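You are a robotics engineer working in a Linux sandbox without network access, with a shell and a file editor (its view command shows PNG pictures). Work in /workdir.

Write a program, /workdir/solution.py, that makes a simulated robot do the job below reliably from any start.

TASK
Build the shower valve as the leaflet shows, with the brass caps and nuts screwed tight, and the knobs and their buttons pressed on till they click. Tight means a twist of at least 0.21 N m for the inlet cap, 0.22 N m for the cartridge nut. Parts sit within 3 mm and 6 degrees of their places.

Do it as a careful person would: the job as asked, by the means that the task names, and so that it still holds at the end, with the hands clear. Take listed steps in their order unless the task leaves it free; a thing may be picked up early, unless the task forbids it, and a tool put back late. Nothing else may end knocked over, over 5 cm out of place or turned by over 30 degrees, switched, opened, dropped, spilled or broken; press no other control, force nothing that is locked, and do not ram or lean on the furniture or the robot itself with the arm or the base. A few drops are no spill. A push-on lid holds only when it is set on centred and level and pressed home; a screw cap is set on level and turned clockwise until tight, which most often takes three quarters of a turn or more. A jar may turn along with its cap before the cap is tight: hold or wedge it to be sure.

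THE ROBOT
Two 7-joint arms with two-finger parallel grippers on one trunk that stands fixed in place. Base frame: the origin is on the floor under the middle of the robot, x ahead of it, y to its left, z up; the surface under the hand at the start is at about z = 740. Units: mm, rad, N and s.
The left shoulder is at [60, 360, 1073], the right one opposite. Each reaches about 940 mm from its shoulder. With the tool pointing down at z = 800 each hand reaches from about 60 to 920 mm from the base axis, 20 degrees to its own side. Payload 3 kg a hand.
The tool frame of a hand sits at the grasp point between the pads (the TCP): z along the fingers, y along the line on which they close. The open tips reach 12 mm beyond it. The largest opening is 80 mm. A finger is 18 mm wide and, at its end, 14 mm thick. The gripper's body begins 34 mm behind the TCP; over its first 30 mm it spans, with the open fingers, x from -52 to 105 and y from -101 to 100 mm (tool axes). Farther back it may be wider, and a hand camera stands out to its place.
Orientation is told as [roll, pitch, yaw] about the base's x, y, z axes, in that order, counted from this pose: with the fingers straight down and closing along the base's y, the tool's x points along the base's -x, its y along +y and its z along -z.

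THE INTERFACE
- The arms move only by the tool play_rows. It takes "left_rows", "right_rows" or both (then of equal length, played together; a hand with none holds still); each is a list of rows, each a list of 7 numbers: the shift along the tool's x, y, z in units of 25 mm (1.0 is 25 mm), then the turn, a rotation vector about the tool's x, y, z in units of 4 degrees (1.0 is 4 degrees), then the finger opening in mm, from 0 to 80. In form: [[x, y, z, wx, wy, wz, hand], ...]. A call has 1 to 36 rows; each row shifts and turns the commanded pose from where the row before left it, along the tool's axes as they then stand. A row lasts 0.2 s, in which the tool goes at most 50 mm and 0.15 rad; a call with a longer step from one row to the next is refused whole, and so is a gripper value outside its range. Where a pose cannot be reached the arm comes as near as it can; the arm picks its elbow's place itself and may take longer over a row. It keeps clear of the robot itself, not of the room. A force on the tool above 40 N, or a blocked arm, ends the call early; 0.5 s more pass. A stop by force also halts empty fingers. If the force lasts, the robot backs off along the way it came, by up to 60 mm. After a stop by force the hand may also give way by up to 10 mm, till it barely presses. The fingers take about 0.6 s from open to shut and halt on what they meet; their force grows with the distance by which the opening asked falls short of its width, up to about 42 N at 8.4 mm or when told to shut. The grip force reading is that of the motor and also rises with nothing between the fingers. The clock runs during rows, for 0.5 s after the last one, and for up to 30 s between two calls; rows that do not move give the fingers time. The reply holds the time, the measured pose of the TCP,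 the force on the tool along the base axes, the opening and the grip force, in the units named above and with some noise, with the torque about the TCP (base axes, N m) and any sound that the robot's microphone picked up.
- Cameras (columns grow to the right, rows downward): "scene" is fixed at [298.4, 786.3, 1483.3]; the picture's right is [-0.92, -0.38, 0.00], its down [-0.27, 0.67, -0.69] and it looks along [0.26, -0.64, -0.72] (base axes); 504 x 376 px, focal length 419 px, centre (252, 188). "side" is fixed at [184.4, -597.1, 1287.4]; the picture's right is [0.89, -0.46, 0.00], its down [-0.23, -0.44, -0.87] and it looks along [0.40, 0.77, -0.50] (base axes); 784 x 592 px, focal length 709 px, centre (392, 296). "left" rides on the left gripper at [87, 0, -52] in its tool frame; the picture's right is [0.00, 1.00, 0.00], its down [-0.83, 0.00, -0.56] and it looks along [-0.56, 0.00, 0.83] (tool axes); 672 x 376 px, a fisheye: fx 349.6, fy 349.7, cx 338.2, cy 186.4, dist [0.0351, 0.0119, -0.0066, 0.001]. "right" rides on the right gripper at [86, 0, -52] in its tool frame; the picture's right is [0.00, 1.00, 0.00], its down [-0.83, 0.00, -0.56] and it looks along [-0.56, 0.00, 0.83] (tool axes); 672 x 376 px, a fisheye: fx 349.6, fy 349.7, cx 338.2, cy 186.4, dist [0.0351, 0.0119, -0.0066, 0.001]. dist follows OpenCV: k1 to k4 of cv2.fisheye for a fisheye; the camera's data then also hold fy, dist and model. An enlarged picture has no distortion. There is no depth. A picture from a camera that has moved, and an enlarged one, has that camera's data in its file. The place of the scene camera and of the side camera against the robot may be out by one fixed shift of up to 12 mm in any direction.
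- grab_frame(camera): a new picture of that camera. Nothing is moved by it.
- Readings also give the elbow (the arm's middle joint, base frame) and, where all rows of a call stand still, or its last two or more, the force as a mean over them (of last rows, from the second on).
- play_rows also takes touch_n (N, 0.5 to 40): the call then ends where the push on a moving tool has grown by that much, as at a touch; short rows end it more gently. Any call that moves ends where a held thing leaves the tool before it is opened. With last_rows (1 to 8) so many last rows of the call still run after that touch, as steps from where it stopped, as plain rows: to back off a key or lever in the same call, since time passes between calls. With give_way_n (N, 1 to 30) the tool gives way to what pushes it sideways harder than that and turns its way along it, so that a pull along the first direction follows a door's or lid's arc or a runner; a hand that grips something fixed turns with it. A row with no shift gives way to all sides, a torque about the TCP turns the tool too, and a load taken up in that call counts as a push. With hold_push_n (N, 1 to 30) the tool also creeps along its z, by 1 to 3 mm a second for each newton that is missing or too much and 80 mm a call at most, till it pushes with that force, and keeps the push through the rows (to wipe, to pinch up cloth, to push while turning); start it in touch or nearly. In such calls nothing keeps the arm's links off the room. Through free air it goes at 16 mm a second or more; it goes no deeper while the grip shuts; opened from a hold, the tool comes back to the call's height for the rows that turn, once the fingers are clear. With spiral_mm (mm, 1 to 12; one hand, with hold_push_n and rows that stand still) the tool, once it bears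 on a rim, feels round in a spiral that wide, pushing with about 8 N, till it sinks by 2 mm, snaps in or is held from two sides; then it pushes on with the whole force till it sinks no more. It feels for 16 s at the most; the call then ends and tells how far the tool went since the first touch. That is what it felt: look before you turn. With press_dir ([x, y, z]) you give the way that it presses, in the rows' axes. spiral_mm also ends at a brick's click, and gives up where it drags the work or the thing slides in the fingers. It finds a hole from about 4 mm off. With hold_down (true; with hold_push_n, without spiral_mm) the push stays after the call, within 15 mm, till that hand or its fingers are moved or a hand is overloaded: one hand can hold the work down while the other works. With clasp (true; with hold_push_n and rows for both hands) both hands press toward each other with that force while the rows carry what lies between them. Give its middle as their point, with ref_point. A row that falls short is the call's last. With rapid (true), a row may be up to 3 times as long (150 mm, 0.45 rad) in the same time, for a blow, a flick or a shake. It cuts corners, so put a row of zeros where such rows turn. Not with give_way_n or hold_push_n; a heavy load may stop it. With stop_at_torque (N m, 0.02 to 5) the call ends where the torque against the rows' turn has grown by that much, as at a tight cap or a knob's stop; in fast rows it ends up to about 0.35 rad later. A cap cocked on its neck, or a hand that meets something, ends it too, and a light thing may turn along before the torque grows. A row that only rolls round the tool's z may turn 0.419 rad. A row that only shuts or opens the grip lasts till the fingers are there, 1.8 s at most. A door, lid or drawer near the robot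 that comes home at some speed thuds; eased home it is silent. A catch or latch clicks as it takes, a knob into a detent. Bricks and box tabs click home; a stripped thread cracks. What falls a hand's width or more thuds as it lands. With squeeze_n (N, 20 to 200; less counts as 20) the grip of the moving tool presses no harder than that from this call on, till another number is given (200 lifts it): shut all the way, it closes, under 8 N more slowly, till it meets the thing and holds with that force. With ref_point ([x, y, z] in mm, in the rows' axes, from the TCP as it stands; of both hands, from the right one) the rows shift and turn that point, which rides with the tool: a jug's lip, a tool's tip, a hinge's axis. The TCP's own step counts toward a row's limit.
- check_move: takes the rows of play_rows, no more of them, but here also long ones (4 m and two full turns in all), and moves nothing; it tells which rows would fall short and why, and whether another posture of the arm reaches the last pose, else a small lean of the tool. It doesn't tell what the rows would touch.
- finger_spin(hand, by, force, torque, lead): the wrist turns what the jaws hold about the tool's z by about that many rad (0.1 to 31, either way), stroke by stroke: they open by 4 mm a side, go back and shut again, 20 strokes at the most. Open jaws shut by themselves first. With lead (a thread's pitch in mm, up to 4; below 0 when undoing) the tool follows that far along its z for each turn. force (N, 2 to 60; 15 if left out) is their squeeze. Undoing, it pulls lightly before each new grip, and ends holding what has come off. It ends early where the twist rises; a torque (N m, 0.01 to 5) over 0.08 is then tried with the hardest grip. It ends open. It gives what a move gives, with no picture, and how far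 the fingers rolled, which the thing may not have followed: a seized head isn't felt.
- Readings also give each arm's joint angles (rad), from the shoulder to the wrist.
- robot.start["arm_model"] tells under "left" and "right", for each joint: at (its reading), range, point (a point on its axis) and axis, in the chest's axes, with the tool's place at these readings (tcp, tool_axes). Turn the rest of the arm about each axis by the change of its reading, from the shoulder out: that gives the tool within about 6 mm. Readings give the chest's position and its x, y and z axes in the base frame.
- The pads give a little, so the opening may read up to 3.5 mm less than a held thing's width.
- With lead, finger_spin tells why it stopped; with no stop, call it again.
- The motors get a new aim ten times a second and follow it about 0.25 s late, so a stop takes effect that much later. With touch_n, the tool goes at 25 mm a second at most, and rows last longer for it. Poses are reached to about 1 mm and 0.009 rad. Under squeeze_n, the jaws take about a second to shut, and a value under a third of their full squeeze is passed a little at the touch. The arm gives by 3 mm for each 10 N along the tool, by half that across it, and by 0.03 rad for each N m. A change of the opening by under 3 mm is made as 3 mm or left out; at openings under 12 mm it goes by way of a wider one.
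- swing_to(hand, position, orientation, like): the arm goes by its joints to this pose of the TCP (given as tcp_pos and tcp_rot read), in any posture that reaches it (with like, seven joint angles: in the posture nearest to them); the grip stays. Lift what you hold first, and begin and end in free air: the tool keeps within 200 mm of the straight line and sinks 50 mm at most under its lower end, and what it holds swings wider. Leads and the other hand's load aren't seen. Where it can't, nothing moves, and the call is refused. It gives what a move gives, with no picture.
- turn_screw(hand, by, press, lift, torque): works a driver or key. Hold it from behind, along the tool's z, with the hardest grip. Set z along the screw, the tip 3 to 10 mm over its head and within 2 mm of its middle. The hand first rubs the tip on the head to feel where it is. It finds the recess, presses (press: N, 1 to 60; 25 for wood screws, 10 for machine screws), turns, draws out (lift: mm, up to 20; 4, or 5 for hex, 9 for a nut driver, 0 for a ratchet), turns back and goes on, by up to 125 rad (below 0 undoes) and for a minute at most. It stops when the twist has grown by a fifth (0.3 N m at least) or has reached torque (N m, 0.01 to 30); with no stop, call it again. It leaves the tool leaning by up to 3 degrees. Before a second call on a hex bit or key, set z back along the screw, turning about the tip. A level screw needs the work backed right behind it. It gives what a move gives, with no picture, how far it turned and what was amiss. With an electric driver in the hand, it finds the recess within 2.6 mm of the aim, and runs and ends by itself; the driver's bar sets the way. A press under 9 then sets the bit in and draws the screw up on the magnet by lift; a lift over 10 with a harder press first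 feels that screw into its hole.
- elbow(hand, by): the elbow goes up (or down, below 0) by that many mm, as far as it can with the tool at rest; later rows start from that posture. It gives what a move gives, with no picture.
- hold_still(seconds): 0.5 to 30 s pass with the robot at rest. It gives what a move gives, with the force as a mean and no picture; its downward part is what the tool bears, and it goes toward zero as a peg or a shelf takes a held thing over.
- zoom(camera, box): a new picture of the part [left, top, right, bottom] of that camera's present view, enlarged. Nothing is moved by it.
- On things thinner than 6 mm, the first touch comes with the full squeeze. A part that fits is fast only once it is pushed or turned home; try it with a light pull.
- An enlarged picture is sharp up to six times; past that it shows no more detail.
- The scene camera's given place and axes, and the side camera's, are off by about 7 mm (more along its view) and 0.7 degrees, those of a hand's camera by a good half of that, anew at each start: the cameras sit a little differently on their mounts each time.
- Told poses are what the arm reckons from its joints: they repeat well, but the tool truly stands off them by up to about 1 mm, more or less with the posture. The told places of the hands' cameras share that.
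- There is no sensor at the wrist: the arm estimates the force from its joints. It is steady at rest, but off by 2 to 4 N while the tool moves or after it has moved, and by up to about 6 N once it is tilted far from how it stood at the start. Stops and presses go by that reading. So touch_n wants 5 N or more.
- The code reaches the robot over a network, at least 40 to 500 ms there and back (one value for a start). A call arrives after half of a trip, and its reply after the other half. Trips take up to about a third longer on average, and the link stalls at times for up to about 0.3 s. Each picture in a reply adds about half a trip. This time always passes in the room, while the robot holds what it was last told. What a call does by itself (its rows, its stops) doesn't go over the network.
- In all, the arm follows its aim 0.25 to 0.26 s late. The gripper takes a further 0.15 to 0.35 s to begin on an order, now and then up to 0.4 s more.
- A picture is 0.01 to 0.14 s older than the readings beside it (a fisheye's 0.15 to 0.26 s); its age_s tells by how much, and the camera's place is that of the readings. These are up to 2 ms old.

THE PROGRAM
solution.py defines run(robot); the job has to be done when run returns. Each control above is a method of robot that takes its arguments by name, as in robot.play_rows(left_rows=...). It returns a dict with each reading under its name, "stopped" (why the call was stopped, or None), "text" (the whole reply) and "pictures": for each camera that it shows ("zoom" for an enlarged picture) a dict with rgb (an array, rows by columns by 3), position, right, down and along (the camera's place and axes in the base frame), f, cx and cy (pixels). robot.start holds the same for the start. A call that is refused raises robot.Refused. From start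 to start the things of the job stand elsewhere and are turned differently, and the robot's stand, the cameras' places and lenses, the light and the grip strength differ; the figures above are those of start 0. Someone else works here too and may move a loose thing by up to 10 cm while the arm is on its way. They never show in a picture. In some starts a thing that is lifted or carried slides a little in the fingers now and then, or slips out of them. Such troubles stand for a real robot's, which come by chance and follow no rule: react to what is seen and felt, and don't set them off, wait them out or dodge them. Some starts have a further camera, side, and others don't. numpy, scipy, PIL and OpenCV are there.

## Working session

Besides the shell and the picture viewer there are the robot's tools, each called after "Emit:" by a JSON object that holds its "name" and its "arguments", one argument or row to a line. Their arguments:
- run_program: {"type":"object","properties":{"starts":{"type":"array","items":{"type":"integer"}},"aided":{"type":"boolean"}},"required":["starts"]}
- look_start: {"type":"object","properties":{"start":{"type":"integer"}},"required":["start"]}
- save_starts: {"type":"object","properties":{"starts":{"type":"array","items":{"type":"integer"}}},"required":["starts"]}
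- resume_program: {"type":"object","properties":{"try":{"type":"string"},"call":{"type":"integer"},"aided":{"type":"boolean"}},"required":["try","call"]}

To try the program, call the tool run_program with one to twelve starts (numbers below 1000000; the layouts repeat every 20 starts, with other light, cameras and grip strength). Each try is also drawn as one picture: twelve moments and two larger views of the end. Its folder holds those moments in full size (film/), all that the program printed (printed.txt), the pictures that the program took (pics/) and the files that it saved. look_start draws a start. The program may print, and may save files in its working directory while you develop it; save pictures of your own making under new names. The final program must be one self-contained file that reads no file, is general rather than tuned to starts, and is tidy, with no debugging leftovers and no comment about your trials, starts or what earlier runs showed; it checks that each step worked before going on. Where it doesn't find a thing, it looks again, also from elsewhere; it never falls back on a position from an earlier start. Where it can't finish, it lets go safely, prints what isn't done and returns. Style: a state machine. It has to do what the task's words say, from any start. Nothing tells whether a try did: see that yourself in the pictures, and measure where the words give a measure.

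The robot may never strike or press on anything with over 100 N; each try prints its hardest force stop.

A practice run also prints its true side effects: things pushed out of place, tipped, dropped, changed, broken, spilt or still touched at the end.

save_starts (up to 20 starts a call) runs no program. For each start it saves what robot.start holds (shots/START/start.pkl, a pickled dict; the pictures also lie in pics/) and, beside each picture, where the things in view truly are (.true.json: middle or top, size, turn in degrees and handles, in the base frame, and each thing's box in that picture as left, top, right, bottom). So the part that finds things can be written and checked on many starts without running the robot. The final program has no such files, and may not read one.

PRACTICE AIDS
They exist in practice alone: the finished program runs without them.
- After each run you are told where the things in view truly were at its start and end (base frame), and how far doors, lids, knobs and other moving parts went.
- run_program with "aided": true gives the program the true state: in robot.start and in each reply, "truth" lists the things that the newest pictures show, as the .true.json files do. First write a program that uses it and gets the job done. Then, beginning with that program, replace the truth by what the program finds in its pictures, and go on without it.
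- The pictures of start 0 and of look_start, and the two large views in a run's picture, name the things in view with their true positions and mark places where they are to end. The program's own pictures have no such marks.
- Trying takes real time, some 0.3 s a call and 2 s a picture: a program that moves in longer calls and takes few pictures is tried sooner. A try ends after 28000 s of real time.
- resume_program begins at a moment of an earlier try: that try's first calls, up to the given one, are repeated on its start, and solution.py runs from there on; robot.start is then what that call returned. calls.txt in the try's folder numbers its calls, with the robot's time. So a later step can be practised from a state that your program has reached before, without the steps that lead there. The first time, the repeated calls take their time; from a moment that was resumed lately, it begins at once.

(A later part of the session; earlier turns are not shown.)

View /workdir/pics/a.png

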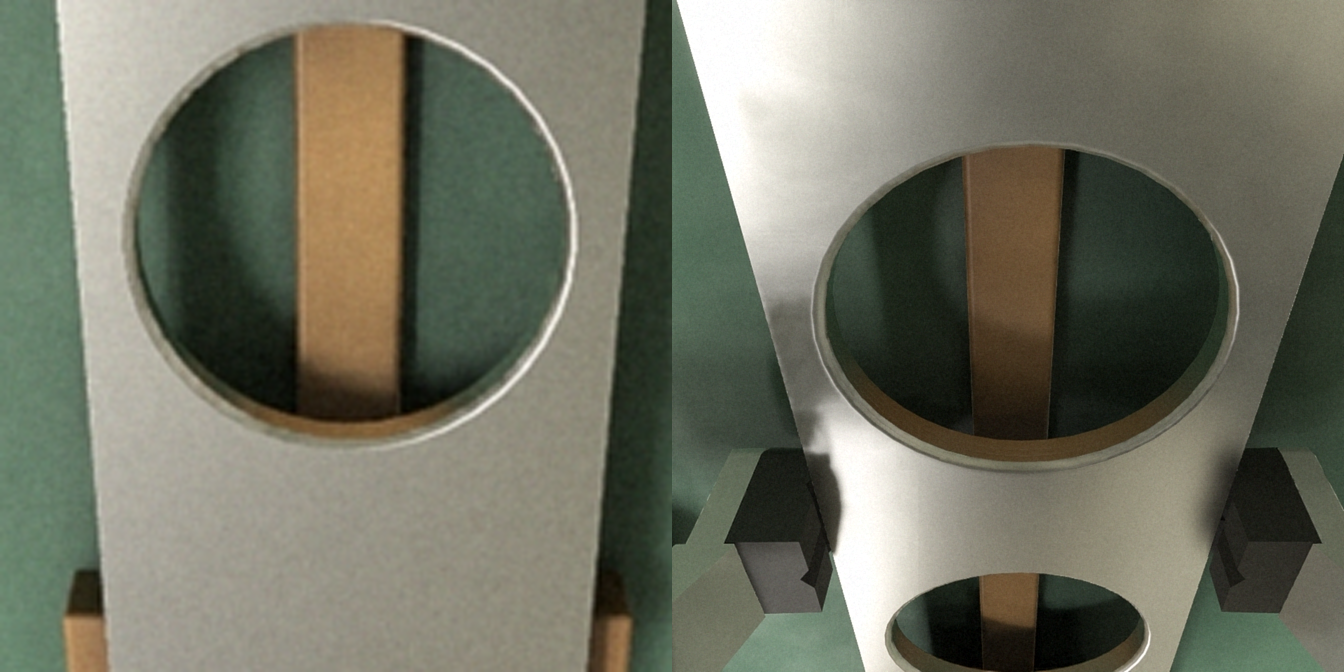

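```bash
cd /workdir && ls && wc -l src/*.py dev/*.py && cat build.sh && cat src/a_model.py
```

```text
__pycache__
build.sh
dev
pics
runs
shots
solution.py
src
start0
truth0.py
   124 src/a_model.py
   262 src/b_vision.py
   222 src/c_arm.py
   169 src/d_bench.py
   406 src/e_job.py
    25 dev/ba1.py
    19 dev/ba2.py
    18 dev/e1.py
    22 dev/e2.py
    24 dev/e3.py
    17 dev/e4.py
    18 dev/e5.py
    25 dev/e6.py
    27 dev/e7.py
    18 dev/fing.py
    67 dev/geo.py
    15 dev/ld.py
   134 dev/lib0.py
    13 dev/mont.py
    35 dev/prof.py
    23 dev/r1.py
    14 dev/r2.py
    20 dev/r3.py
    12 dev/r4.py
     8 dev/s1.py
    78 dev/tail.py
     7 dev/v1.py
    19 dev/v2.py
    22 dev/v3.py
    32 dev/v4.py
    21 dev/v5.py
    14 dev/x1.py
  1930 total
#!/bin/bash
# build.sh dev [resume.pkl] | final
cd /workdir
cat src/*.py > solution.py
if [ "$1" = dev ]; then cat dev/tail.py >> solution.py; sed -i 's/^        print(f"fitted: /        L(f"fitted: /' solution.py
 [ -n "$2" ] && sed -i "s#^RESUME = None#RESUME = '$(realpath $2)'#" solution.py; fi
python3 -m py_compile solution.py && wc -l solution.py
"""Builds the shower valve of the leaflet with two arms, their hand cameras and their sense of touch.

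Lengths are in mm and angles in rad. Heights of parts count from their own foot, seats from the table.
"""
from dataclasses import dataclass, replace
from enum import Enum, auto

import cv2
import numpy as np
from scipy.optimize import least_squares
from scipy.spatial.transform import Rotation

TABLE = 740.0


# ---------------------------------------------------------------- the parts and the leaflet

class Fixing(Enum):
    LAID = auto()
    PRESSED = auto()
    CLICKED = auto()
    SCREWED = auto()


@dataclass(frozen=True)
class Kind:
    """A sort of part: how it looks and how it is taken and fitted."""
    name: str
    radius: float
    height: float
    circles: tuple      # (radius, height) of the edges that show from above
    patches: tuple      # (inner radius, outer radius, height, colour) of the faces that show from above
    grip_width: float   # width between the pads
    grip_at: float      # height of the finger tips
    fixing: Fixing
    entered: float      # with its foot below this it has not landed on a rim
    seat: float         # height of its foot once it is fitted
    straddle: float = 0.0   # opening with which the finger tips reach its top past the stem


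CHECK_VALVE = Kind("check valve", 8, 21, ((7.9, 20), (6.9, 21), (4.9, 21)),
                   ((0, 3.5, 21, "green"), (6, 7.5, 21, "grey")), 15.8, 11, Fixing.LAID, 48, 40)
STRAINER = Kind("gauze strainer", 11.2, 15, ((10.68, 13.5), (9.17, 15)),
                ((0, 9.5, 15, "grey"),), 22, 3, Fixing.LAID, 55, 52)
CAP = Kind("inlet cap", 15.4, 27, ((14.3, 27),),
           ((0, 13.5, 27, "brass"),), 30.6, 10, Fixing.SCREWED, 51, 43)
THERMOSTAT = Kind("thermostat cartridge", 13.4, 64, ((13.3, 26.8), (8.9, 37), (7.87, 38)),
                  ((9, 12, 27, "red"), (0, 3, 64, "grey")), 18, 28.7, Fixing.PRESSED, 54.5, 32)
FLOW_CARTRIDGE = replace(THERMOSTAT, name="flow cartridge", patches=((9, 12, 27, "blue"), (0, 3, 64, "grey")))
NUT = Kind("cartridge nut", 19, 17, ((17.9, 17), (9.4, 17)),
           ((11, 17, 17, "brass"),), 37.6, 8, Fixing.SCREWED, 54, 46, 22)
SLEEVE = Kind("chrome sleeve", 25, 40, ((21.7, 38.6), (20.3, 40), (5.2, 40)),
              ((7, 19, 40, "grey"),), 49.2, 19, Fixing.LAID, 44, 40, 16)
PLATE = Kind("trim plate", 29, 5, (), (), 58, -6, Fixing.LAID, 74, 70)
STOP_RING = Kind("stop ring", 13, 9.5, ((12.25, 9.5), (6.08, 9.5), (4.83, 8.3)),
                 ((6.5, 11, 9.5, "brass"),), 25.5, 2, Fixing.LAID, 85, 80, 14)
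BLACK_KNOB = Kind("black knob", 21, 26, ((19.2, 26), (9.2, 26), (8.2, 25)),
                  ((11, 18, 26, "black"),), 41.5, 10, Fixing.CLICKED, 88, 81)
CHROME_KNOB = replace(BLACK_KNOB, name="chrome knob", patches=((11, 18, 26, "grey"),))
RED_BUTTON = Kind("red knob button", 12, 15, ((11.85, 13.2), (10.25, 15)),
                  ((0, 10, 15, "red"),), 23.7, 7.5, Fixing.CLICKED, 104, 100.5)
BLUE_BUTTON = replace(RED_BUTTON, name="blue knob button", patches=((0, 10, 15, "blue"),))

PORTS = {"HOT": 98.0, "TEMP": 36.0, "MIDDLE": 0.0, "FLOW": -36.0, "COLD": -98.0}   # along the valve

LEAFLET = (
    (CHECK_VALVE, "HOT"), (CHECK_VALVE, "COLD"), (STRAINER, "HOT"), (STRAINER, "COLD"),
    (CAP, "HOT"), (CAP, "COLD"), (THERMOSTAT, "TEMP"), (FLOW_CARTRIDGE, "FLOW"),
    (NUT, "TEMP"), (NUT, "FLOW"), (SLEEVE, "TEMP"), (SLEEVE, "FLOW"), (PLATE, "MIDDLE"),
    (STOP_RING, "TEMP"), (BLACK_KNOB, "TEMP"), (CHROME_KNOB, "FLOW"),
    (RED_BUTTON, "TEMP"), (BLUE_BUTTON, "FLOW"),
)

BODY_HALF, BODY_TOP = (26.2, 116.1), 40.0
LABEL_OFFSET, LABEL_TOP = -37.05, 14.6
LABEL_HALF = {"HOT": (6.2, 17.15), "TEMP": (7.2, 22.2), "FLOW": (7.2, 22.2), "COLD": (6.2, 17.15)}
INLET_CIRCLES, SOCKET_CIRCLES = ((8.5, 50.8), (9.7, 52), (11.3, 52)), ((11.45, 54.8), (12.65, 56), (14.25, 56))
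PLATE_HALF, PLATE_HOLE, PLATE_REST = (29.0, 124.0), 22.3, 12.0


def turn_z(angle):
    c, s = np.cos(angle), np.sin(angle)
    return np.array([[c, -s, 0], [s, c, 0], [0, 0, 1.0]])


def outline(circles, count=48):
    """Points on level circles round the z axis, and the tangents there."""
    a = (np.arange(count) + 0.5) * 2 * np.pi / count
    points = [np.column_stack([r * np.cos(a), r * np.sin(a), np.full(count, z)]) for r, z in circles]
    tangent = np.column_stack([-np.sin(a), np.cos(a), np.zeros(count)])
    return np.vstack(points), np.tile(tangent, (len(circles), 1))


def rectangle(half, height):
    """Points on a level rectangle round the z axis, and the tangents there."""
    xs, ys = (np.linspace(1.5 - h, h - 1.5, int(2 * np.sqrt(2 * h))) for h in half)
    points = [(x, side * half[1], height) for side in (1, -1) for x in xs]
    points += [(side * half[0], y, height) for side in (1, -1) for y in ys]
    return np.array(points), np.repeat(np.eye(3)[:2], [2 * len(xs), 2 * len(ys)], axis=0)


def placed(shape, origin, yaw=0.0):
    return shape[0] @ turn_z(yaw).T + origin, shape[1] @ turn_z(yaw).T



def joined(shapes):
    return tuple(np.vstack(part) for part in zip(*shapes))


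def valve_outline(open_ports):
    """The edges of the body, of the labels and of the ports that still lie open, in the valve's own axes."""
    labels = [placed(rectangle(half, LABEL_TOP), [LABEL_OFFSET, PORTS[name], 0]) for name, half in LABEL_HALF.items()]
    ports = [placed(outline(INLET_CIRCLES if name in ("HOT", "COLD") else SOCKET_CIRCLES, 24), [0, PORTS[name], 0])
             for name in open_ports]
    return joined([rectangle(BODY_HALF, BODY_TOP)] + labels + ports)


def part_outline(kind):
    """The edges of a part that show from above, in its own axes."""
    if kind is not PLATE:
        return outline(kind.circles)
    holes = [placed(outline([(PLATE_HOLE, kind.height)]), [0, PORTS[name], 0]) for name in ("TEMP", "FLOW")]
    return joined(holes + [rectangle(PLATE_HALF, kind.height)])
```

```bash
cd /workdir && cat src/b_vision.py
```

```text
# ---------------------------------------------------------------- pictures

CAMERA_AT = np.array([86.5, 0.0, -52.0])    # the hand camera in tool axes
CAMERA_AXES = Rotation.from_euler("zy", [np.pi / 2, -0.5974]).as_matrix()

# Log of red/green and of blue/green against the mat's own, and the spread that is allowed.
HUES = {"mat": (0, 0, 0.13), "grey": (0.30, 0.10, 0.17), "black": (0.26, 0.13, 0.25), "brass": (0.48, -0.92, 0.42),
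        "red": (1.35, 0.0, 0.5), "blue": (-0.35, 0.8, 0.42), "green": (-0.42, -0.42, 0.3)}


class View:
    """A pinhole picture and the place from where it was taken."""

    def __init__(self, picture, tcp, mount, mat):
        self.log = np.log(picture["rgb"].astype(np.float32) + 6)
        self.lens = np.array([[picture["f"], 0, picture["cx"] - 0.5], [0, picture["f"], picture["cy"] - 0.5], [0, 0, 1]])
        u, _, vt = np.linalg.svd(np.column_stack([picture["right"], picture["down"], picture["along"]]))
        self.tcp, self.tool_axes, self.mat = tcp, u @ vt @ CAMERA_AXES.T, mat
        self.remount(mount)
        self._likeness, self._blurred = {}, {}

    def remount(self, mount):
        """Places the camera by the shift and the turn that it has on its mount."""
        self.position = self.tcp + self.tool_axes @ (CAMERA_AT + mount[:3])
        self.axes = self.tool_axes @ Rotation.from_rotvec(mount[3:]).as_matrix() @ CAMERA_AXES

    def project(self, points):
        h = (points - self.position) @ (self.axes @ self.lens.T)
        return h[..., :2] / np.maximum(h[..., 2:], 1.0)

    def shows(self, pixels, margin=0):
        return np.all((pixels > margin) & (pixels < np.array(self.log.shape[1::-1]) - 1 - margin), axis=-1)

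    def scale(self, point):
        """Pixels for each mm near a point."""
        return self.lens[0, 0] / ((point - self.position) @ self.axes[:, 2])

    def blurred(self, sigma):
        sigma = max(1.0, round(sigma * 2) / 2)
        if sigma not in self._blurred:
            self._blurred[sigma] = cv2.GaussianBlur(self.log, (0, 0), sigma)
        return self._blurred[sigma]

    def likeness(self, colour):
        """How much each pixel is like a colour, from 0 to 1."""
        if colour not in self._likeness:
            red, green, blue = cv2.split(self.blurred(1.0) - self.mat)
            to_red, to_blue, spread = HUES[colour]
            away = ((red - green - to_red) ** 2 + (blue - green - to_blue) ** 2) / spread ** 2
            like = 1 / (1 + away ** 3)
            if colour in ("grey", "black"):
                light = np.clip((green + 0.7) / 0.35, 0, 1)
                like = like * (light if colour == "grey" else 1 - light)
            self._likeness[colour] = like.astype(np.float32)
        return self._likeness[colour]

    def flatten(self, image, grid, height):
        """An image of this view laid on the level plane at that height; NaN where it shows nothing."""
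        corner = np.array([*grid.low, TABLE + height]) - self.position
        plane = np.column_stack([[0, grid.step, 0], [grid.step, 0, 0], corner])
        return cv2.warpPerspective(image, self.lens @ self.axes.T @ plane, grid.shape[::-1],
                                   flags=cv2.INTER_LINEAR | cv2.WARP_INVERSE_MAP, borderValue=(np.nan,) * 3)

    def profiles(self, sigma, pixels, normals, offsets):
        """The strength of edges across the given normals, at offsets along them."""
        image = self.blurred(sigma)
        at = (pixels[:, None] + offsets[:, None] * normals[:, None]).astype(np.float32)
        half = normals[:, None].astype(np.float32)
        ahead, behind = (cv2.remap(image, at + s * half, None, cv2.INTER_LINEAR, borderMode=cv2.BORDER_REPLICATE)
                         for s in (1, -1))
        return np.linalg.norm(ahead - behind, axis=2) * max(1.0, sigma)

    def edge_frame(self, points, tangents):
        pixels = self.project(points)
        along = self.project(points + 0.01 * tangents) - pixels
        return pixels, along[:, ::-1] * [1, -1] / np.maximum(np.linalg.norm(along, axis=1, keepdims=True), 1e-9)

    def nearest_edges(self, shape, reach):
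        """For each point of an outline the clearest edge near it: pixels, normals, which were found, and the scale."""
        pixels, normals = self.edge_frame(*shape)
        scale = self.scale(shape[0].mean(axis=0))
        span = max(2.0, reach * scale)
        offsets = np.arange(-span - 0.5, span + 0.6, 0.5)
        strength = self.profiles(1.0, pixels, normals, offsets)
        before, at, after = strength[:, :-2], strength[:, 1:-1], strength[:, 2:]
        worth = ((at > before) & (at >= after) & (at > 0.05)) * np.sqrt(at) * np.exp(-(offsets[1:-1] / span) ** 2)
        best = np.arange(len(pixels)), worth.argmax(axis=1)
        bend = np.minimum((before - 2 * at + after)[best], -1e-6)
        offset = offsets[1:-1][best[1]] + 0.25 * (before - after)[best] / bend
        return pixels + offset[:, None] * normals, normals, (worth[best] > 0) & self.shows(pixels, span + 2), scale


class Grid:
    """A rectangle of the table cut into cells; rows run along x, columns along y."""

    def __init__(self, low, high, step):
        self.low, self.step = np.array(low, float), step
        self.shape = tuple(int(n) for n in (np.array(high) - self.low) / step)

    def place(self, cells):
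        return self.low + np.asarray(cells) * self.step


def best_shift(view, points, tangents, shifts, blur):
    """The one of the shifts that lays an outline best on the edges of a view, and how well it lies."""
    pixels, normals = view.edge_frame(points, tangents)
    across = np.einsum("snk,nk->sn", view.project(points + shifts[:, None]) - pixels, normals)
    sigma = blur * view.scale(points.mean(axis=0))
    step, reach = max(0.5, sigma / 2), np.abs(across).max() + 2
    strength = view.profiles(sigma, pixels, normals, np.arange(-reach, reach, step))
    found = strength[np.arange(len(points)), np.rint((across + reach) / step).astype(int).clip(0, strength.shape[1] - 1)]
    scores = np.mean(found / (found + 0.15), axis=1)
    return shifts[scores.argmax()], scores.max()


def level_shifts(reach, step):
    a = np.arange(-reach, reach + step / 2, step)
    x, y = np.meshgrid(a, a)
    return np.column_stack([x.ravel(), y.ravel(), np.zeros(x.size)])


def locate(view, shape, reach, fineness=0.1, plane=np.eye(3)):
    """The shift in a plane, of up to reach, that brings an outline onto a view's edges, and how well it fits there."""
    points, tangents = shape
    total, step = np.zeros(3), min(0.7, reach / 5)
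    while True:
        shift, fit = best_shift(view, points + total, tangents, level_shifts(reach, step) @ plane.T, max(0.12, 0.8 * step))
        total = total + shift
        if step < fineness:
            return total, fit
        reach, step = 1.5 * step, step / 3.5


def fit_edges(state, arrange, reaches, restrain=lambda state: []):
    """Adjusts a state till the (view, outline) pairs that arrange makes of it lie on the edges of these views.

    Each round looks for edges within the next of the reaches. Returns the state and the share of points on an edge.
    """
    def misfits(trial):
        across = [np.sum((view.project(shape[0]) - pixels) * normals, axis=1)[found] / scale
                  for (view, shape), (pixels, normals, found, scale) in zip(arrange(trial), edges)]
        return np.concatenate(across + [restrain(trial)])

    for reach in reaches:
        edges = [view.nearest_edges(shape, reach) for view, shape in arrange(state)]
        count = sum(found.sum() for _, _, found, _ in edges)
        if count < 3 * len(state):
            return state, 0.0
        fit = least_squares(misfits, state, loss="cauchy", f_scale=reach / 5, x_scale="jac", max_nfev=20)
        state = fit.x
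    shown = sum(view.shows(view.project(shape[0])).sum() for view, shape in arrange(state))
    return state, np.sum(np.abs(fit.fun[:count]) < 0.3) / shown


def match(view, shape, reach):
    """Like locate, on the level, with the share of the outline that then lies on edges."""
    shift, share = fit_edges(locate(view, shape, reach)[0][:2], lambda xy: [(view, placed(shape, [*xy, 0]))], (0.6, 0.4))
    return np.array([*shift, 0]), share


def pinpoint(view, kind, foot, yaw):
    """The exact foot and turn of a part that stands near the given ones, or None if no such part is there."""
    shape = part_outline(kind)
    shift, share = match(view, placed(shape, foot, yaw), 8)
    foot = foot + shift
    if kind is PLATE:
        (x, y, yaw), share = fit_edges([*foot[:2], yaw], lambda s: [(view, placed(shape, [*s[:2], foot[2]], s[2]))],
                                       (2.0, 1.0, 0.5))
        foot = np.array([x, y, foot[2]])
    for inner, outer, height, colour in kind.patches:
        pixels = view.project(outline([((inner + outer) / 2, height)])[0] + foot).astype(np.float32)
        if cv2.remap(view.likeness(colour), pixels[None], None, cv2.INTER_LINEAR).mean() < 0.2:
            return None
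    return (foot, yaw) if share > 0.4 else None


def mat_colour(views):
    """The colour that most of the table has."""
    return np.median(np.vstack([view.log[::8, ::8].reshape(-1, 3) for view in views]), axis=0)


def ring_mean(image, inner, outer, step):
    n = int(np.ceil(outer / step))
    distance = np.hypot(*np.mgrid[-n:n + 1, -n:n + 1]) * step
    kernel = ((distance >= inner) & (distance <= outer)).astype(np.float32)
    return cv2.filter2D(np.nan_to_num(image), -1, kernel / kernel.sum())


def sightings(view, kind, grid):
    """(score, place) of everything in a view that looks like an upright part of this kind."""
    flats = [view.flatten(view.likeness(colour), grid, height) for _, _, height, colour in kind.patches]
    inner, outer, height, _ = kind.patches[0]
    match = np.min([ring_mean(flat, p[0], p[1], grid.step) for flat, p in zip(flats, kind.patches)], axis=0)
    match -= ring_mean(flats[0], kind.radius + 2, kind.radius + 6, grid.step)
    peaks = (match > 0.2) & (match >= cv2.dilate(match, np.ones((9, 9), np.uint8)))
    points, tangents = outline(kind.circles, 24)
    found = []
    for cell in np.argwhere(peaks):
        foot = np.array([*grid.place(cell), TABLE])
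        if view.shows(view.project(points + foot)).all():
            shift, fit = best_shift(view, points + foot, tangents, level_shifts(4, 0.8), 0.7)
            found.append((fit * np.sqrt(match[tuple(cell)]), (foot + shift)[:2]))
    return found


def mosaic(views, colour, grid, height):
    """The mean likeness to a colour over all views, on a level plane."""
    flats = np.array([view.flatten(view.likeness(colour), grid, height) for view in views])
    return np.nansum(flats, axis=0) / np.maximum(np.isfinite(flats).sum(axis=0), 1)


def find_bar(image, grid, half):
    """Middle and turn of the blob that is most like a bar with these half sizes along x and y."""
    mask = cv2.morphologyEx((image > 0.5).astype(np.uint8), cv2.MORPH_OPEN, np.ones((3, 3), np.uint8))
    best, misfit = None, 25.0
    for contour in cv2.findContours(mask, cv2.RETR_EXTERNAL, cv2.CHAIN_APPROX_SIMPLE)[0]:
        corners = grid.place(cv2.boxPoints(cv2.minAreaRect(contour))[:, ::-1])
        short, long = sorted((corners[1] - corners[0], corners[2] - corners[1]), key=np.linalg.norm)
        error = abs(np.linalg.norm(short) / 2 - half[0]) + abs(np.linalg.norm(long) / 2 - half[1]) / 2
        if error < misfit:
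            long = long * np.sign(long[1])
            best, misfit = (corners.mean(axis=0), np.arctan2(-long[0], long[1])), error
    return best


def valve_edges(view, valve, yaw, open_ports):
    """Which points of the valve's outline a view shows; the body hides the labels from behind."""
    shape = valve_outline(open_ports)
    points = placed(shape, valve, yaw)[0]
    rays = (view.position - points) @ turn_z(yaw)
    past_body = shape[0][:, 0] + rays[:, 0] / rays[:, 2] * (BODY_TOP - LABEL_TOP) < -BODY_HALF[0] - 1
    shown = view.shows(view.project(points), 5) & (past_body | (shape[0][:, 2] > LABEL_TOP))
    return shape[0][shown], shape[1][shown]


def calibrate(views, valve, yaw):
    """Fits a camera's mount and the pose of the bare valve to views taken with that camera.

    Returns the mount, the valve's place and yaw, and the share of the valve's outline that lies on edges.
    """
    def arrange(trial):
        for view in views:
            view.remount(trial[:6])
        return [(view, placed(shape, [*trial[6:8], TABLE], trial[8])) for view, shape in shapes]

    def restrain(trial):
        return np.r_[trial[:3] / 10, trial[3:6] * 60]

    def misfits(trial):
        errors = [(view.project(shape[0][::20]) - pixels).ravel() / view.scale(shape[0][0])
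                  for (view, shape), pixels in zip(arrange(trial), matches)]
        return np.concatenate(errors + [restrain(trial)])

    state = np.r_[np.zeros(6), valve[:2], yaw]
    for reach in (16, 5):
        shapes = [(view, valve_edges(view, [*state[6:8], TABLE], state[8], LABEL_HALF)) for view in views]
        shapes = [(view, shape) for view, shape in shapes if len(shape[0]) > 120]
        matches = [view.project(shape[0][::20] + locate(view, shape, reach, 0.3)[0]) for view, shape in arrange(state)]
        state = least_squares(misfits, state, loss="soft_l1", f_scale=0.5, x_scale="jac").x
    state, share = fit_edges(state, arrange, (2.0, 1.2, 0.7, 0.5), restrain)
    return state[:6], np.array([*state[6:8], TABLE]), state[8], share
```

```bash
cd /workdir && cat src/c_arm.py src/d_bench.py
```

```text
# ---------------------------------------------------------------- the arms

TIP = 12.2                                  # the finger tips beyond the TCP
TRAVEL = TABLE + 175                        # at this TCP height a held part clears the whole valve
TOUCH = 7.0                                 # the push in N that counts as a touch
GIVE = 0.3                                  # mm for each N along the tool, and half of it across
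DOWN = np.diag([-1.0, 1.0, -1.0])
GAZE = CAMERA_AT + 200 * np.array([-np.sin(0.227), 0, np.cos(0.227)])   # a thing here is seen almost from straight above


class Setback(Exception):
    """A step did not go as planned."""


@dataclass(frozen=True, eq=False)
class Pose:
    """A pose of the TCP. The yaw counts on past half a turn; a positive pitch lifts the camera's side."""
    position: np.ndarray
    yaw: float
    pitch: float = 0.0

    @property
    def axes(self):
        return turn_z(self.yaw) @ DOWN @ Rotation.from_rotvec([0, self.pitch, 0]).as_matrix()

    @staticmethod
    def placing(local, point, yaw, pitch=0.0):
        """The pose that brings a point given in tool axes to a point of the room."""
        return Pose(point - Pose(np.zeros(3), yaw, pitch).axes @ local, yaw, pitch)

    def at_height(self, z):
        return Pose(np.array([*self.position[:2], z]), self.yaw, self.pitch)

    def raised(self, by):
        return self.at_height(self.position[2] + by)

    def toward(self, other, share):
        return Pose(self.position + share * (other.position - self.position),
                    self.yaw + share * (other.yaw - self.yaw), self.pitch + share * (other.pitch - self.pitch))


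def nearest_turn(angle, near, period=2 * np.pi):
    return angle + period * np.round((near - angle) / period)


class Arm:
    """One arm with its hand and camera. It keeps track of the pose that was last commanded."""

    def __init__(self, robot, side):
        self.robot, self.side = robot, side
        self.sign = 1 if side == "left" else -1
        self.shoulder = np.array([60.0, 360.0 * self.sign, 1073.0])
        self.lens = robot.start["pictures"][side]
        self.mat = None                     # the mat's colour in this camera
        self.mount = np.zeros(6)            # how far the camera is shifted and turned on its mount
        self.home = Pose(np.array([330.0, 480.0 * self.sign, 1050.0]), 0.0)
        self.sounds = ""
        self.read(robot.start)
        self.opening = min(80.0, self.width)
        self.pose, self.axes = self.measured, self.measured_axes
        self.adrift = True                  # the commanded pose is known only as well as it was measured

    def read(self, reply):
        position = np.array(reply[f"{self.side}_tcp_pos"], float)
        self.measured_axes = Rotation.from_euler("xyz", reply[f"{self.side}_tcp_rot"]).as_matrix() @ DOWN
        self.joints = reply[f"{self.side}_joint angles"]
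        self.width = reply[f"{self.side}_grip_width"]
        self.force = np.array(reply[f"{self.side}_wrist_force"], float)
        self.sounds += "".join(line for line in reply.get("text", "").splitlines() if line.startswith("heard"))
        x, y, z = self.measured_axes.T
        yaw = nearest_turn(np.arctan2(-y[0], y[1]), self.bearing(position) + self.sign * self.joints[6])
        self.measured = Pose(position, yaw, np.arctan2(x[2], -z[2]))

    def bearing(self, position):
        return np.arctan2(position[1] - self.shoulder[1], position[0] - self.shoulder[0])

    def yaw_range(self, position):
        """The yaws that the wrist reaches with ease at a place."""
        middle = self.bearing(position) - 0.79 * self.sign
        return middle - 2.5, middle + 2.5

    def stretch(self, pose):
        """The distance from the shoulder to the wrist; the arm is straight at 719."""
        along = pose.axes[:, 2]
        out = pose.position - 207 * along - self.shoulder
        across = out - (out @ along) * along
        return np.linalg.norm(out - 88 * across / np.linalg.norm(across))

    def rows(self, poses):
        position, axes, rows = self.pose.position, self.axes, []
        for pose in poses:
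            turn = Rotation.from_matrix(axes.T @ pose.axes).as_rotvec()
            rows.append([float(v) for v in (*(axes.T @ (pose.position - position) / 25), *np.degrees(turn) / 4,
                                            self.opening)])
            position, axes = pose.position, pose.axes
        return rows

    def path(self, goals, step, turn):
        poses, last = [], self.pose
        for goal in goals:
            count = max(np.linalg.norm(goal.position - last.position) / step,
                        np.hypot(goal.yaw - last.yaw, goal.pitch - last.pitch) / turn)
            count = max(1, int(np.ceil(count)))
            poses += [last.toward(goal, (i + 1) / count) for i in range(count)]
            last = goal
        return poses

    def reaches(self, *goals):
        """Whether the arm can pass through these poses from where it is."""
        if any(self.stretch(goal) > 706 for goal in goals):
            return False
        reply = self.robot.check_move(**{f"{self.side}_rows": self.rows(self.path(goals, 1e4, 2.0))})
        return "fall short" not in reply["text"]

    def play(self, poses, **options):
        """Goes through poses that lie a row apart; returns why it was stopped, if it was."""
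        for first in range(0, len(poses), 36):
            part, start = poses[first:first + 36], self.pose
            reply = self.robot.play_rows(**{f"{self.side}_rows": self.rows(part)}, **options)
            self.read(reply)
            stop = reply["stopped"]
            self.adrift = self.adrift or bool(stop) or "hold_push_n" in options
            if stop and "row's line" in stop:
                line = part[-1].position - start.position
                self.pose = start.toward(part[-1], (self.measured.position - start.position) @ line / (line @ line))
                self.axes = self.pose.axes
            elif stop:
                self.pose, self.axes = self.measured, self.measured_axes
            elif "hold_push_n" in options:
                self.pose = self.measured if "spiral_mm" in options else part[-1]
                self.pose = self.pose.at_height(self.measured.position[2] - GIVE * self.force[2])
                self.axes = self.pose.axes
            else:
                self.pose, self.axes = part[-1], part[-1].axes
            if stop:
                return stop
        return None

    def move(self, *goals, step=45.0, turn=0.13, rest=0):
        stop = self.play(self.path(goals, step, turn) + [goals[-1]] * rest)
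        if stop:
            raise Setback(f"the {self.side} arm was stopped: {stop}")

    def way_to(self, goal):
        """Up, across and down."""
        height = max(TRAVEL, min(self.pose.position[2], goal.position[2]))
        return [self.pose.at_height(max(height, self.pose.position[2])),
                goal.at_height(max(height, goal.position[2])), goal]

    def travel(self, goal, rest=0):
        self.move(*self.way_to(goal), rest=rest)

    def rise(self):
        """Goes up into free air, and there makes the commanded pose exactly the one that is kept here."""
        self.move(self.pose.at_height(max(TRAVEL, self.pose.position[2])), step=25)
        if self.adrift:
            orientation = Rotation.from_matrix(self.pose.axes @ DOWN).as_euler("xyz")
            self.read(self.robot.swing_to(hand=self.side, position=self.pose.position.tolist(),
                                          orientation=orientation.tolist(), like=self.joints))
            self.axes, self.adrift = self.pose.axes, False

    def feel_down(self, z, force, step=2.0):
        """Goes straight down to a height, or till it pushes with that force; returns whether it touched."""
        goal = self.pose.at_height(z)
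        stop = self.play(self.path([goal], max(step, (self.pose.position[2] - z) / 35), 0.1), touch_n=force)
        if stop and "force" not in stop:
            raise Setback(f"the {self.side} arm was stopped: {stop}")
        return bool(stop)

    def spiral(self, width, force):
        self.play([self.pose] * 4, hold_push_n=force, spiral_mm=width)

    def push(self, force, twist=0.0):
        """Pushes down with a force, twisting to and fro, and yields to what it last felt from the side."""
        middle = replace(self.pose, position=self.pose.position + self.force * [GIVE / 2, GIVE / 2, 0])
        turns = [replace(middle, yaw=middle.yaw + turn) for turn in (twist, -twist, 0)]
        self.play(self.path(turns, 45.0, 0.12) + [middle] * 5, hold_push_n=force)

    def roll(self, angle, step, lead=0.0, **options):
        """Turns clockwise about the upright tool axis, sinking by lead each turn; returns why it stopped."""
        goal = Pose(self.pose.position - [0, 0, lead * angle / (2 * np.pi)], self.pose.yaw - angle)
        return self.play(self.path([goal], 45.0, step), **options)

    def open(self, width):
        self.opening = min(80.0, width)
        self.play([self.pose])

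    def shut(self, squeeze=200):
        """Shuts the fingers, and again if their meeting with a fixed thing stopped them."""
        self.opening = 0.0
        for _ in range(3):
            if not self.play([self.pose], squeeze_n=squeeze):
                break

    def release(self, width):
        """Stops pushing, then opens."""
        if self.force[2] > 5:
            self.play([self.pose.raised(GIVE * self.force[2])])
        self.open(width)
        self.pose = self.pose.at_height(self.measured.position[2])

    def zoom(self, box):
        picture = self.robot.zoom(camera=self.side, box=[int(round(v)) for v in box])["pictures"]["zoom"]
        return View(picture, self.measured.position, self.mount, self.mat)

    def look(self, point, radius):
        """An enlarged picture of the things round a point."""
        x, y, z = CAMERA_AXES.T @ (self.measured_axes.T @ (point - self.measured.position) - CAMERA_AT)
        aside = max(np.hypot(x, y), 1e-6)
        angle = np.arctan2(aside, z)
        bent = angle * np.polyval([*self.lens["dist"][::-1], 1], angle ** 2) * self.lens["f"] / aside
        half = max(56.0, 1.1 * radius * self.lens["f"] / np.hypot(aside, z))
        half = min(half, 187.0)
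        column = np.clip(self.lens["cx"] + bent * x, half, 672 - half)
        row = np.clip(self.lens["cy"] + bent * y, half, 376 - half)
        return self.zoom((column - half, row - half, column + half, row + half))

    def look_wide(self):
        """A picture of the table below and ahead of the camera, without the fingers."""
        return self.zoom((168, 0, 508, 190))


# ---------------------------------------------------------------- what stands on the table

@dataclass(eq=False)
class Thing:
    """A loose part: the place of its foot and, for the plate, its turn."""
    kind: Kind
    foot: np.ndarray
    yaw: float = 0.0


def box_points(xs, ys, zs):
    """Points on the faces of a box."""
    lines = [np.linspace(a, b, int(abs(b - a) / 7) + 2) for a, b in (xs, ys, zs)]
    points = np.stack(np.meshgrid(*lines, indexing="ij"), axis=-1)
    inside = np.zeros(points.shape[:3], bool)
    inside[1:-1, 1:-1, 1:-1] = True
    return points[~inside]


HAND_BODY = np.vstack([box_points((-32, 32), (-102, 102), (-34, -50)), box_points((-52, 105), (-22, 22), (-38, -52)),
                       box_points((-32, 32), (-102, 102), (-100, -100)), box_points((-55, 110), (-25, 25), (-90, -90)),
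                       outline([(55, -115), (55, -160), (55, -205)], 16)[0]])


def finger_points(opening):
    half = opening / 2
    finger = np.vstack([box_points((-10, 10), (half, half + 15), (TIP, -8)),
                        box_points((-10, 10), (half + 4, half + 21), (-14, -20)),
                        box_points((-10, 10), (half + 4, half + 27), (-26, -34))])
    return np.vstack([finger, finger * [1, -1, 1]])


class Bench:
    """The valve, the leaflet's board and the loose parts, as far as they are known."""

    def __init__(self):
        self.valve, self.valve_yaw = None, 0.0
        self.board = None       # a point of its foot, the level direction to its back, and half its width
        self.table = None       # points of the bare mat, and how far it stays bare round each
        self.rest = None        # where the plate lay on its blocks
        self.loose = []
        self.fitted = []        # (kind, port)

    def port(self, name, height=0.0):
        return self.valve + turn_z(self.valve_yaw) @ [0, PORTS[name], height]

    def stack_top(self, name):
        """The height of what stands on a port; the plate goes over all of them."""
        return max([56.0] + [kind.seat + kind.height for kind, port in self.fitted if name in (port, "MIDDLE")])

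    def solids(self, without=None):
        """Upright cylinders (middle, radius, top) and boxes (middle, yaw, half sizes, top)."""
        posts = [(self.port(name), 15, 56) for name in LABEL_HALF]
        boxes = [(self.valve, self.valve_yaw, (45, 137), 15), (self.valve, self.valve_yaw, BODY_HALF, BODY_TOP),
                 (self.valve, self.valve_yaw, (12, 137), 38)]
        things = [thing for thing in self.loose if thing is not without]
        things += [Thing(kind, self.port(port, kind.seat), self.valve_yaw) for kind, port in self.fitted]
        for thing in things:
            kind, base = thing.kind, thing.foot[2] - TABLE
            if kind is PLATE:
                boxes.append((thing.foot, thing.yaw, PLATE_HALF, base + kind.height))
            elif kind in (THERMOSTAT, FLOW_CARTRIDGE):
                posts += [(thing.foot, kind.radius, base + 38), (thing.foot, 5, base + kind.height)]
            else:
                posts.append((thing.foot, kind.radius, base + kind.height))
        return posts, boxes + self.blocks(without)

    def blocks(self, without):
        return [(self.rest.foot, self.rest.yaw, (38, 98), PLATE_REST)] if self.rest and self.rest is not without else []

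    def gaps(self, points, without=None):
        """How far each point is from the nearest thing other than the table."""
        posts, boxes = self.solids(without)
        height, gaps = points[:, 2] - TABLE, np.full(len(points), 200.0)
        for middle, radius, top in posts:
            gaps = np.minimum(gaps, np.maximum(np.hypot(*(points - middle)[:, :2].T) - radius, height - top))
        for middle, yaw, half, top in boxes:
            beyond = np.abs((points - middle) @ turn_z(yaw))[:, :2] - half
            gaps = np.minimum(gaps, np.maximum(beyond.max(axis=1), height - top))
        if self.board:
            foot, back, half = self.board
            before = 0.88 * (foot - points[:, :2]) @ back + 0.45 * height
            beside = np.abs((points[:, :2] - foot) @ [-back[1], back[0]]) - half
            gaps = np.minimum(gaps, np.maximum(np.maximum(before, beside), height - 270))
        return gaps

    def clearance(self, pose, opening, without=None):
        """The least gap between the hand and anything but the part that it is to take."""
        body = pose.position + HAND_BODY @ pose.axes.T
        fingers = pose.position + finger_points(opening) @ pose.axes.T
        return min(self.gaps(body, without).min(), self.gaps(fingers, without).min() + 2, body[:, 2].min() - TABLE)

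    def survey_valve(self, views, grid):
        """Finds the valve; returns whether it was found."""
        body = find_bar(mosaic(views, "brass", grid, BODY_TOP), grid, BODY_HALF)
        if body is None:
            return False
        self.valve, red = np.array([*body[0], TABLE]), mosaic(views, "red", grid, LABEL_TOP)

        def hot_label(yaw):
            label = self.valve + turn_z(yaw) @ [LABEL_OFFSET, PORTS["HOT"], 0]
            row, column = np.rint((label[:2] - grid.low) / grid.step).astype(int)
            return red[row - 4:row + 5, column - 8:column + 9].sum()

        self.valve_yaw = max((body[1], body[1] + np.pi), key=hot_label)
        return True

    def survey_table(self, views, grid):
        """Finds where the mat lies bare, and the board behind the valve."""
        mat = mosaic(views, "mat", grid, 0)
        room = cv2.distanceTransform(np.pad(mat > 0.3, 1).astype(np.uint8), cv2.DIST_L2, 5)[1:-1:8, 1:-1:8] * grid.step
        self.table = grid.place(np.argwhere(room > 0) * 8), room[room > 0]
        covered = (mat < 0.2) & np.any(
            [np.isfinite(view.flatten(view.likeness("mat"), grid, 0)) for view in views], axis=0)
        covered[:int((self.valve[0] + 100 - grid.low[0]) / grid.step)] = False
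        covered = cv2.morphologyEx(covered.astype(np.uint8), cv2.MORPH_OPEN, np.ones((1, 80), np.uint8))
        _, labels, stats, _ = cv2.connectedComponentsWithStats(covered)
        wide = [i for i, stat in enumerate(stats) if i and stat[cv2.CC_STAT_WIDTH] * grid.step > 300]
        if wide:
            board = labels == max(wide, key=lambda i: stats[i, cv2.CC_STAT_AREA])
            columns = np.flatnonzero(board.any(axis=0))
            edge = grid.place(np.column_stack([board.argmax(axis=0)[columns], columns])).astype(np.float32)
            inner = edge[len(edge) // 6:-len(edge) // 6]
            dx, dy, x, y = cv2.fitLine(inner, cv2.DIST_L1, 0, 0.01, 0.01).ravel()
            self.board = (np.array([x, y], float), np.array([dy, -dx], float) * np.sign(dy), np.ptp(edge[:, 1]) / 2 + 20)

    def free_spots(self, near, room):
        """Places with that much bare mat round them, the nearest first."""
        places = self.table[0][self.table[1] > room]
        spots = np.column_stack([places, np.full(len(places), TABLE)])
        spots = spots[self.gaps(spots) > room]
        return spots[np.argsort(np.linalg.norm(spots - near, axis=1))]

    def forget(self, views):
        """Strikes off the small parts whose places are in full view, so that they are looked for afresh."""
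        def in_view(thing):
            rim = outline([(thing.kind.radius + 10, thing.kind.height)], 8)[0] + thing.foot
            return sum(view.shows(view.project(rim)).all() for view in views) >= 2

        self.loose = [thing for thing in self.loose if thing.kind is PLATE or not in_view(thing)]

    def survey_parts(self, views, grid, wanted):
        """Adds to the loose parts those of the wanted kinds that the views show; returns the kinds still missing."""
        wanted = list(wanted)
        if PLATE in wanted:
            bar = find_bar(mosaic(views, "grey", grid, PLATE_REST + PLATE.height), grid, PLATE_HALF)
            if bar:
                self.rest = Thing(PLATE, np.array([*bar[0], TABLE + PLATE_REST]), bar[1])
                self.loose.append(self.rest)
                wanted.remove(PLATE)
        candidates = []
        for kind in dict.fromkeys(k for k in wanted if k is not PLATE):
            seen = sorted(((score, place, i) for i, view in enumerate(views)
                           for score, place in sightings(view, kind, grid)), key=lambda s: -s[0])
            while seen:
                near = [s for s in seen if np.linalg.norm(s[1] - seen[0][1]) < 11]
                seen = [s for s in seen if np.linalg.norm(s[1] - near[0][1]) >= 11]
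                foot = np.array([*np.mean([s[1] for s in near], axis=0), TABLE])
                rim = outline([(kind.radius + 4, kind.height)], 8)[0] + foot
                showing = sum(view.shows(view.project(rim)).all() for view in views)
                scores = {i: score for score, _, i in reversed(near)}
                candidates.append((sum(scores.values()) / (max(showing, len(scores)) + 0.5), kind, foot))
        for support, kind, foot in sorted(candidates, key=lambda c: -c[0]):
            if support > 0.25 and kind in wanted and self.gaps(foot[None])[0] > kind.radius - 8:
                self.loose.append(Thing(kind, foot))
                wanted.remove(kind)
        return wanted
```

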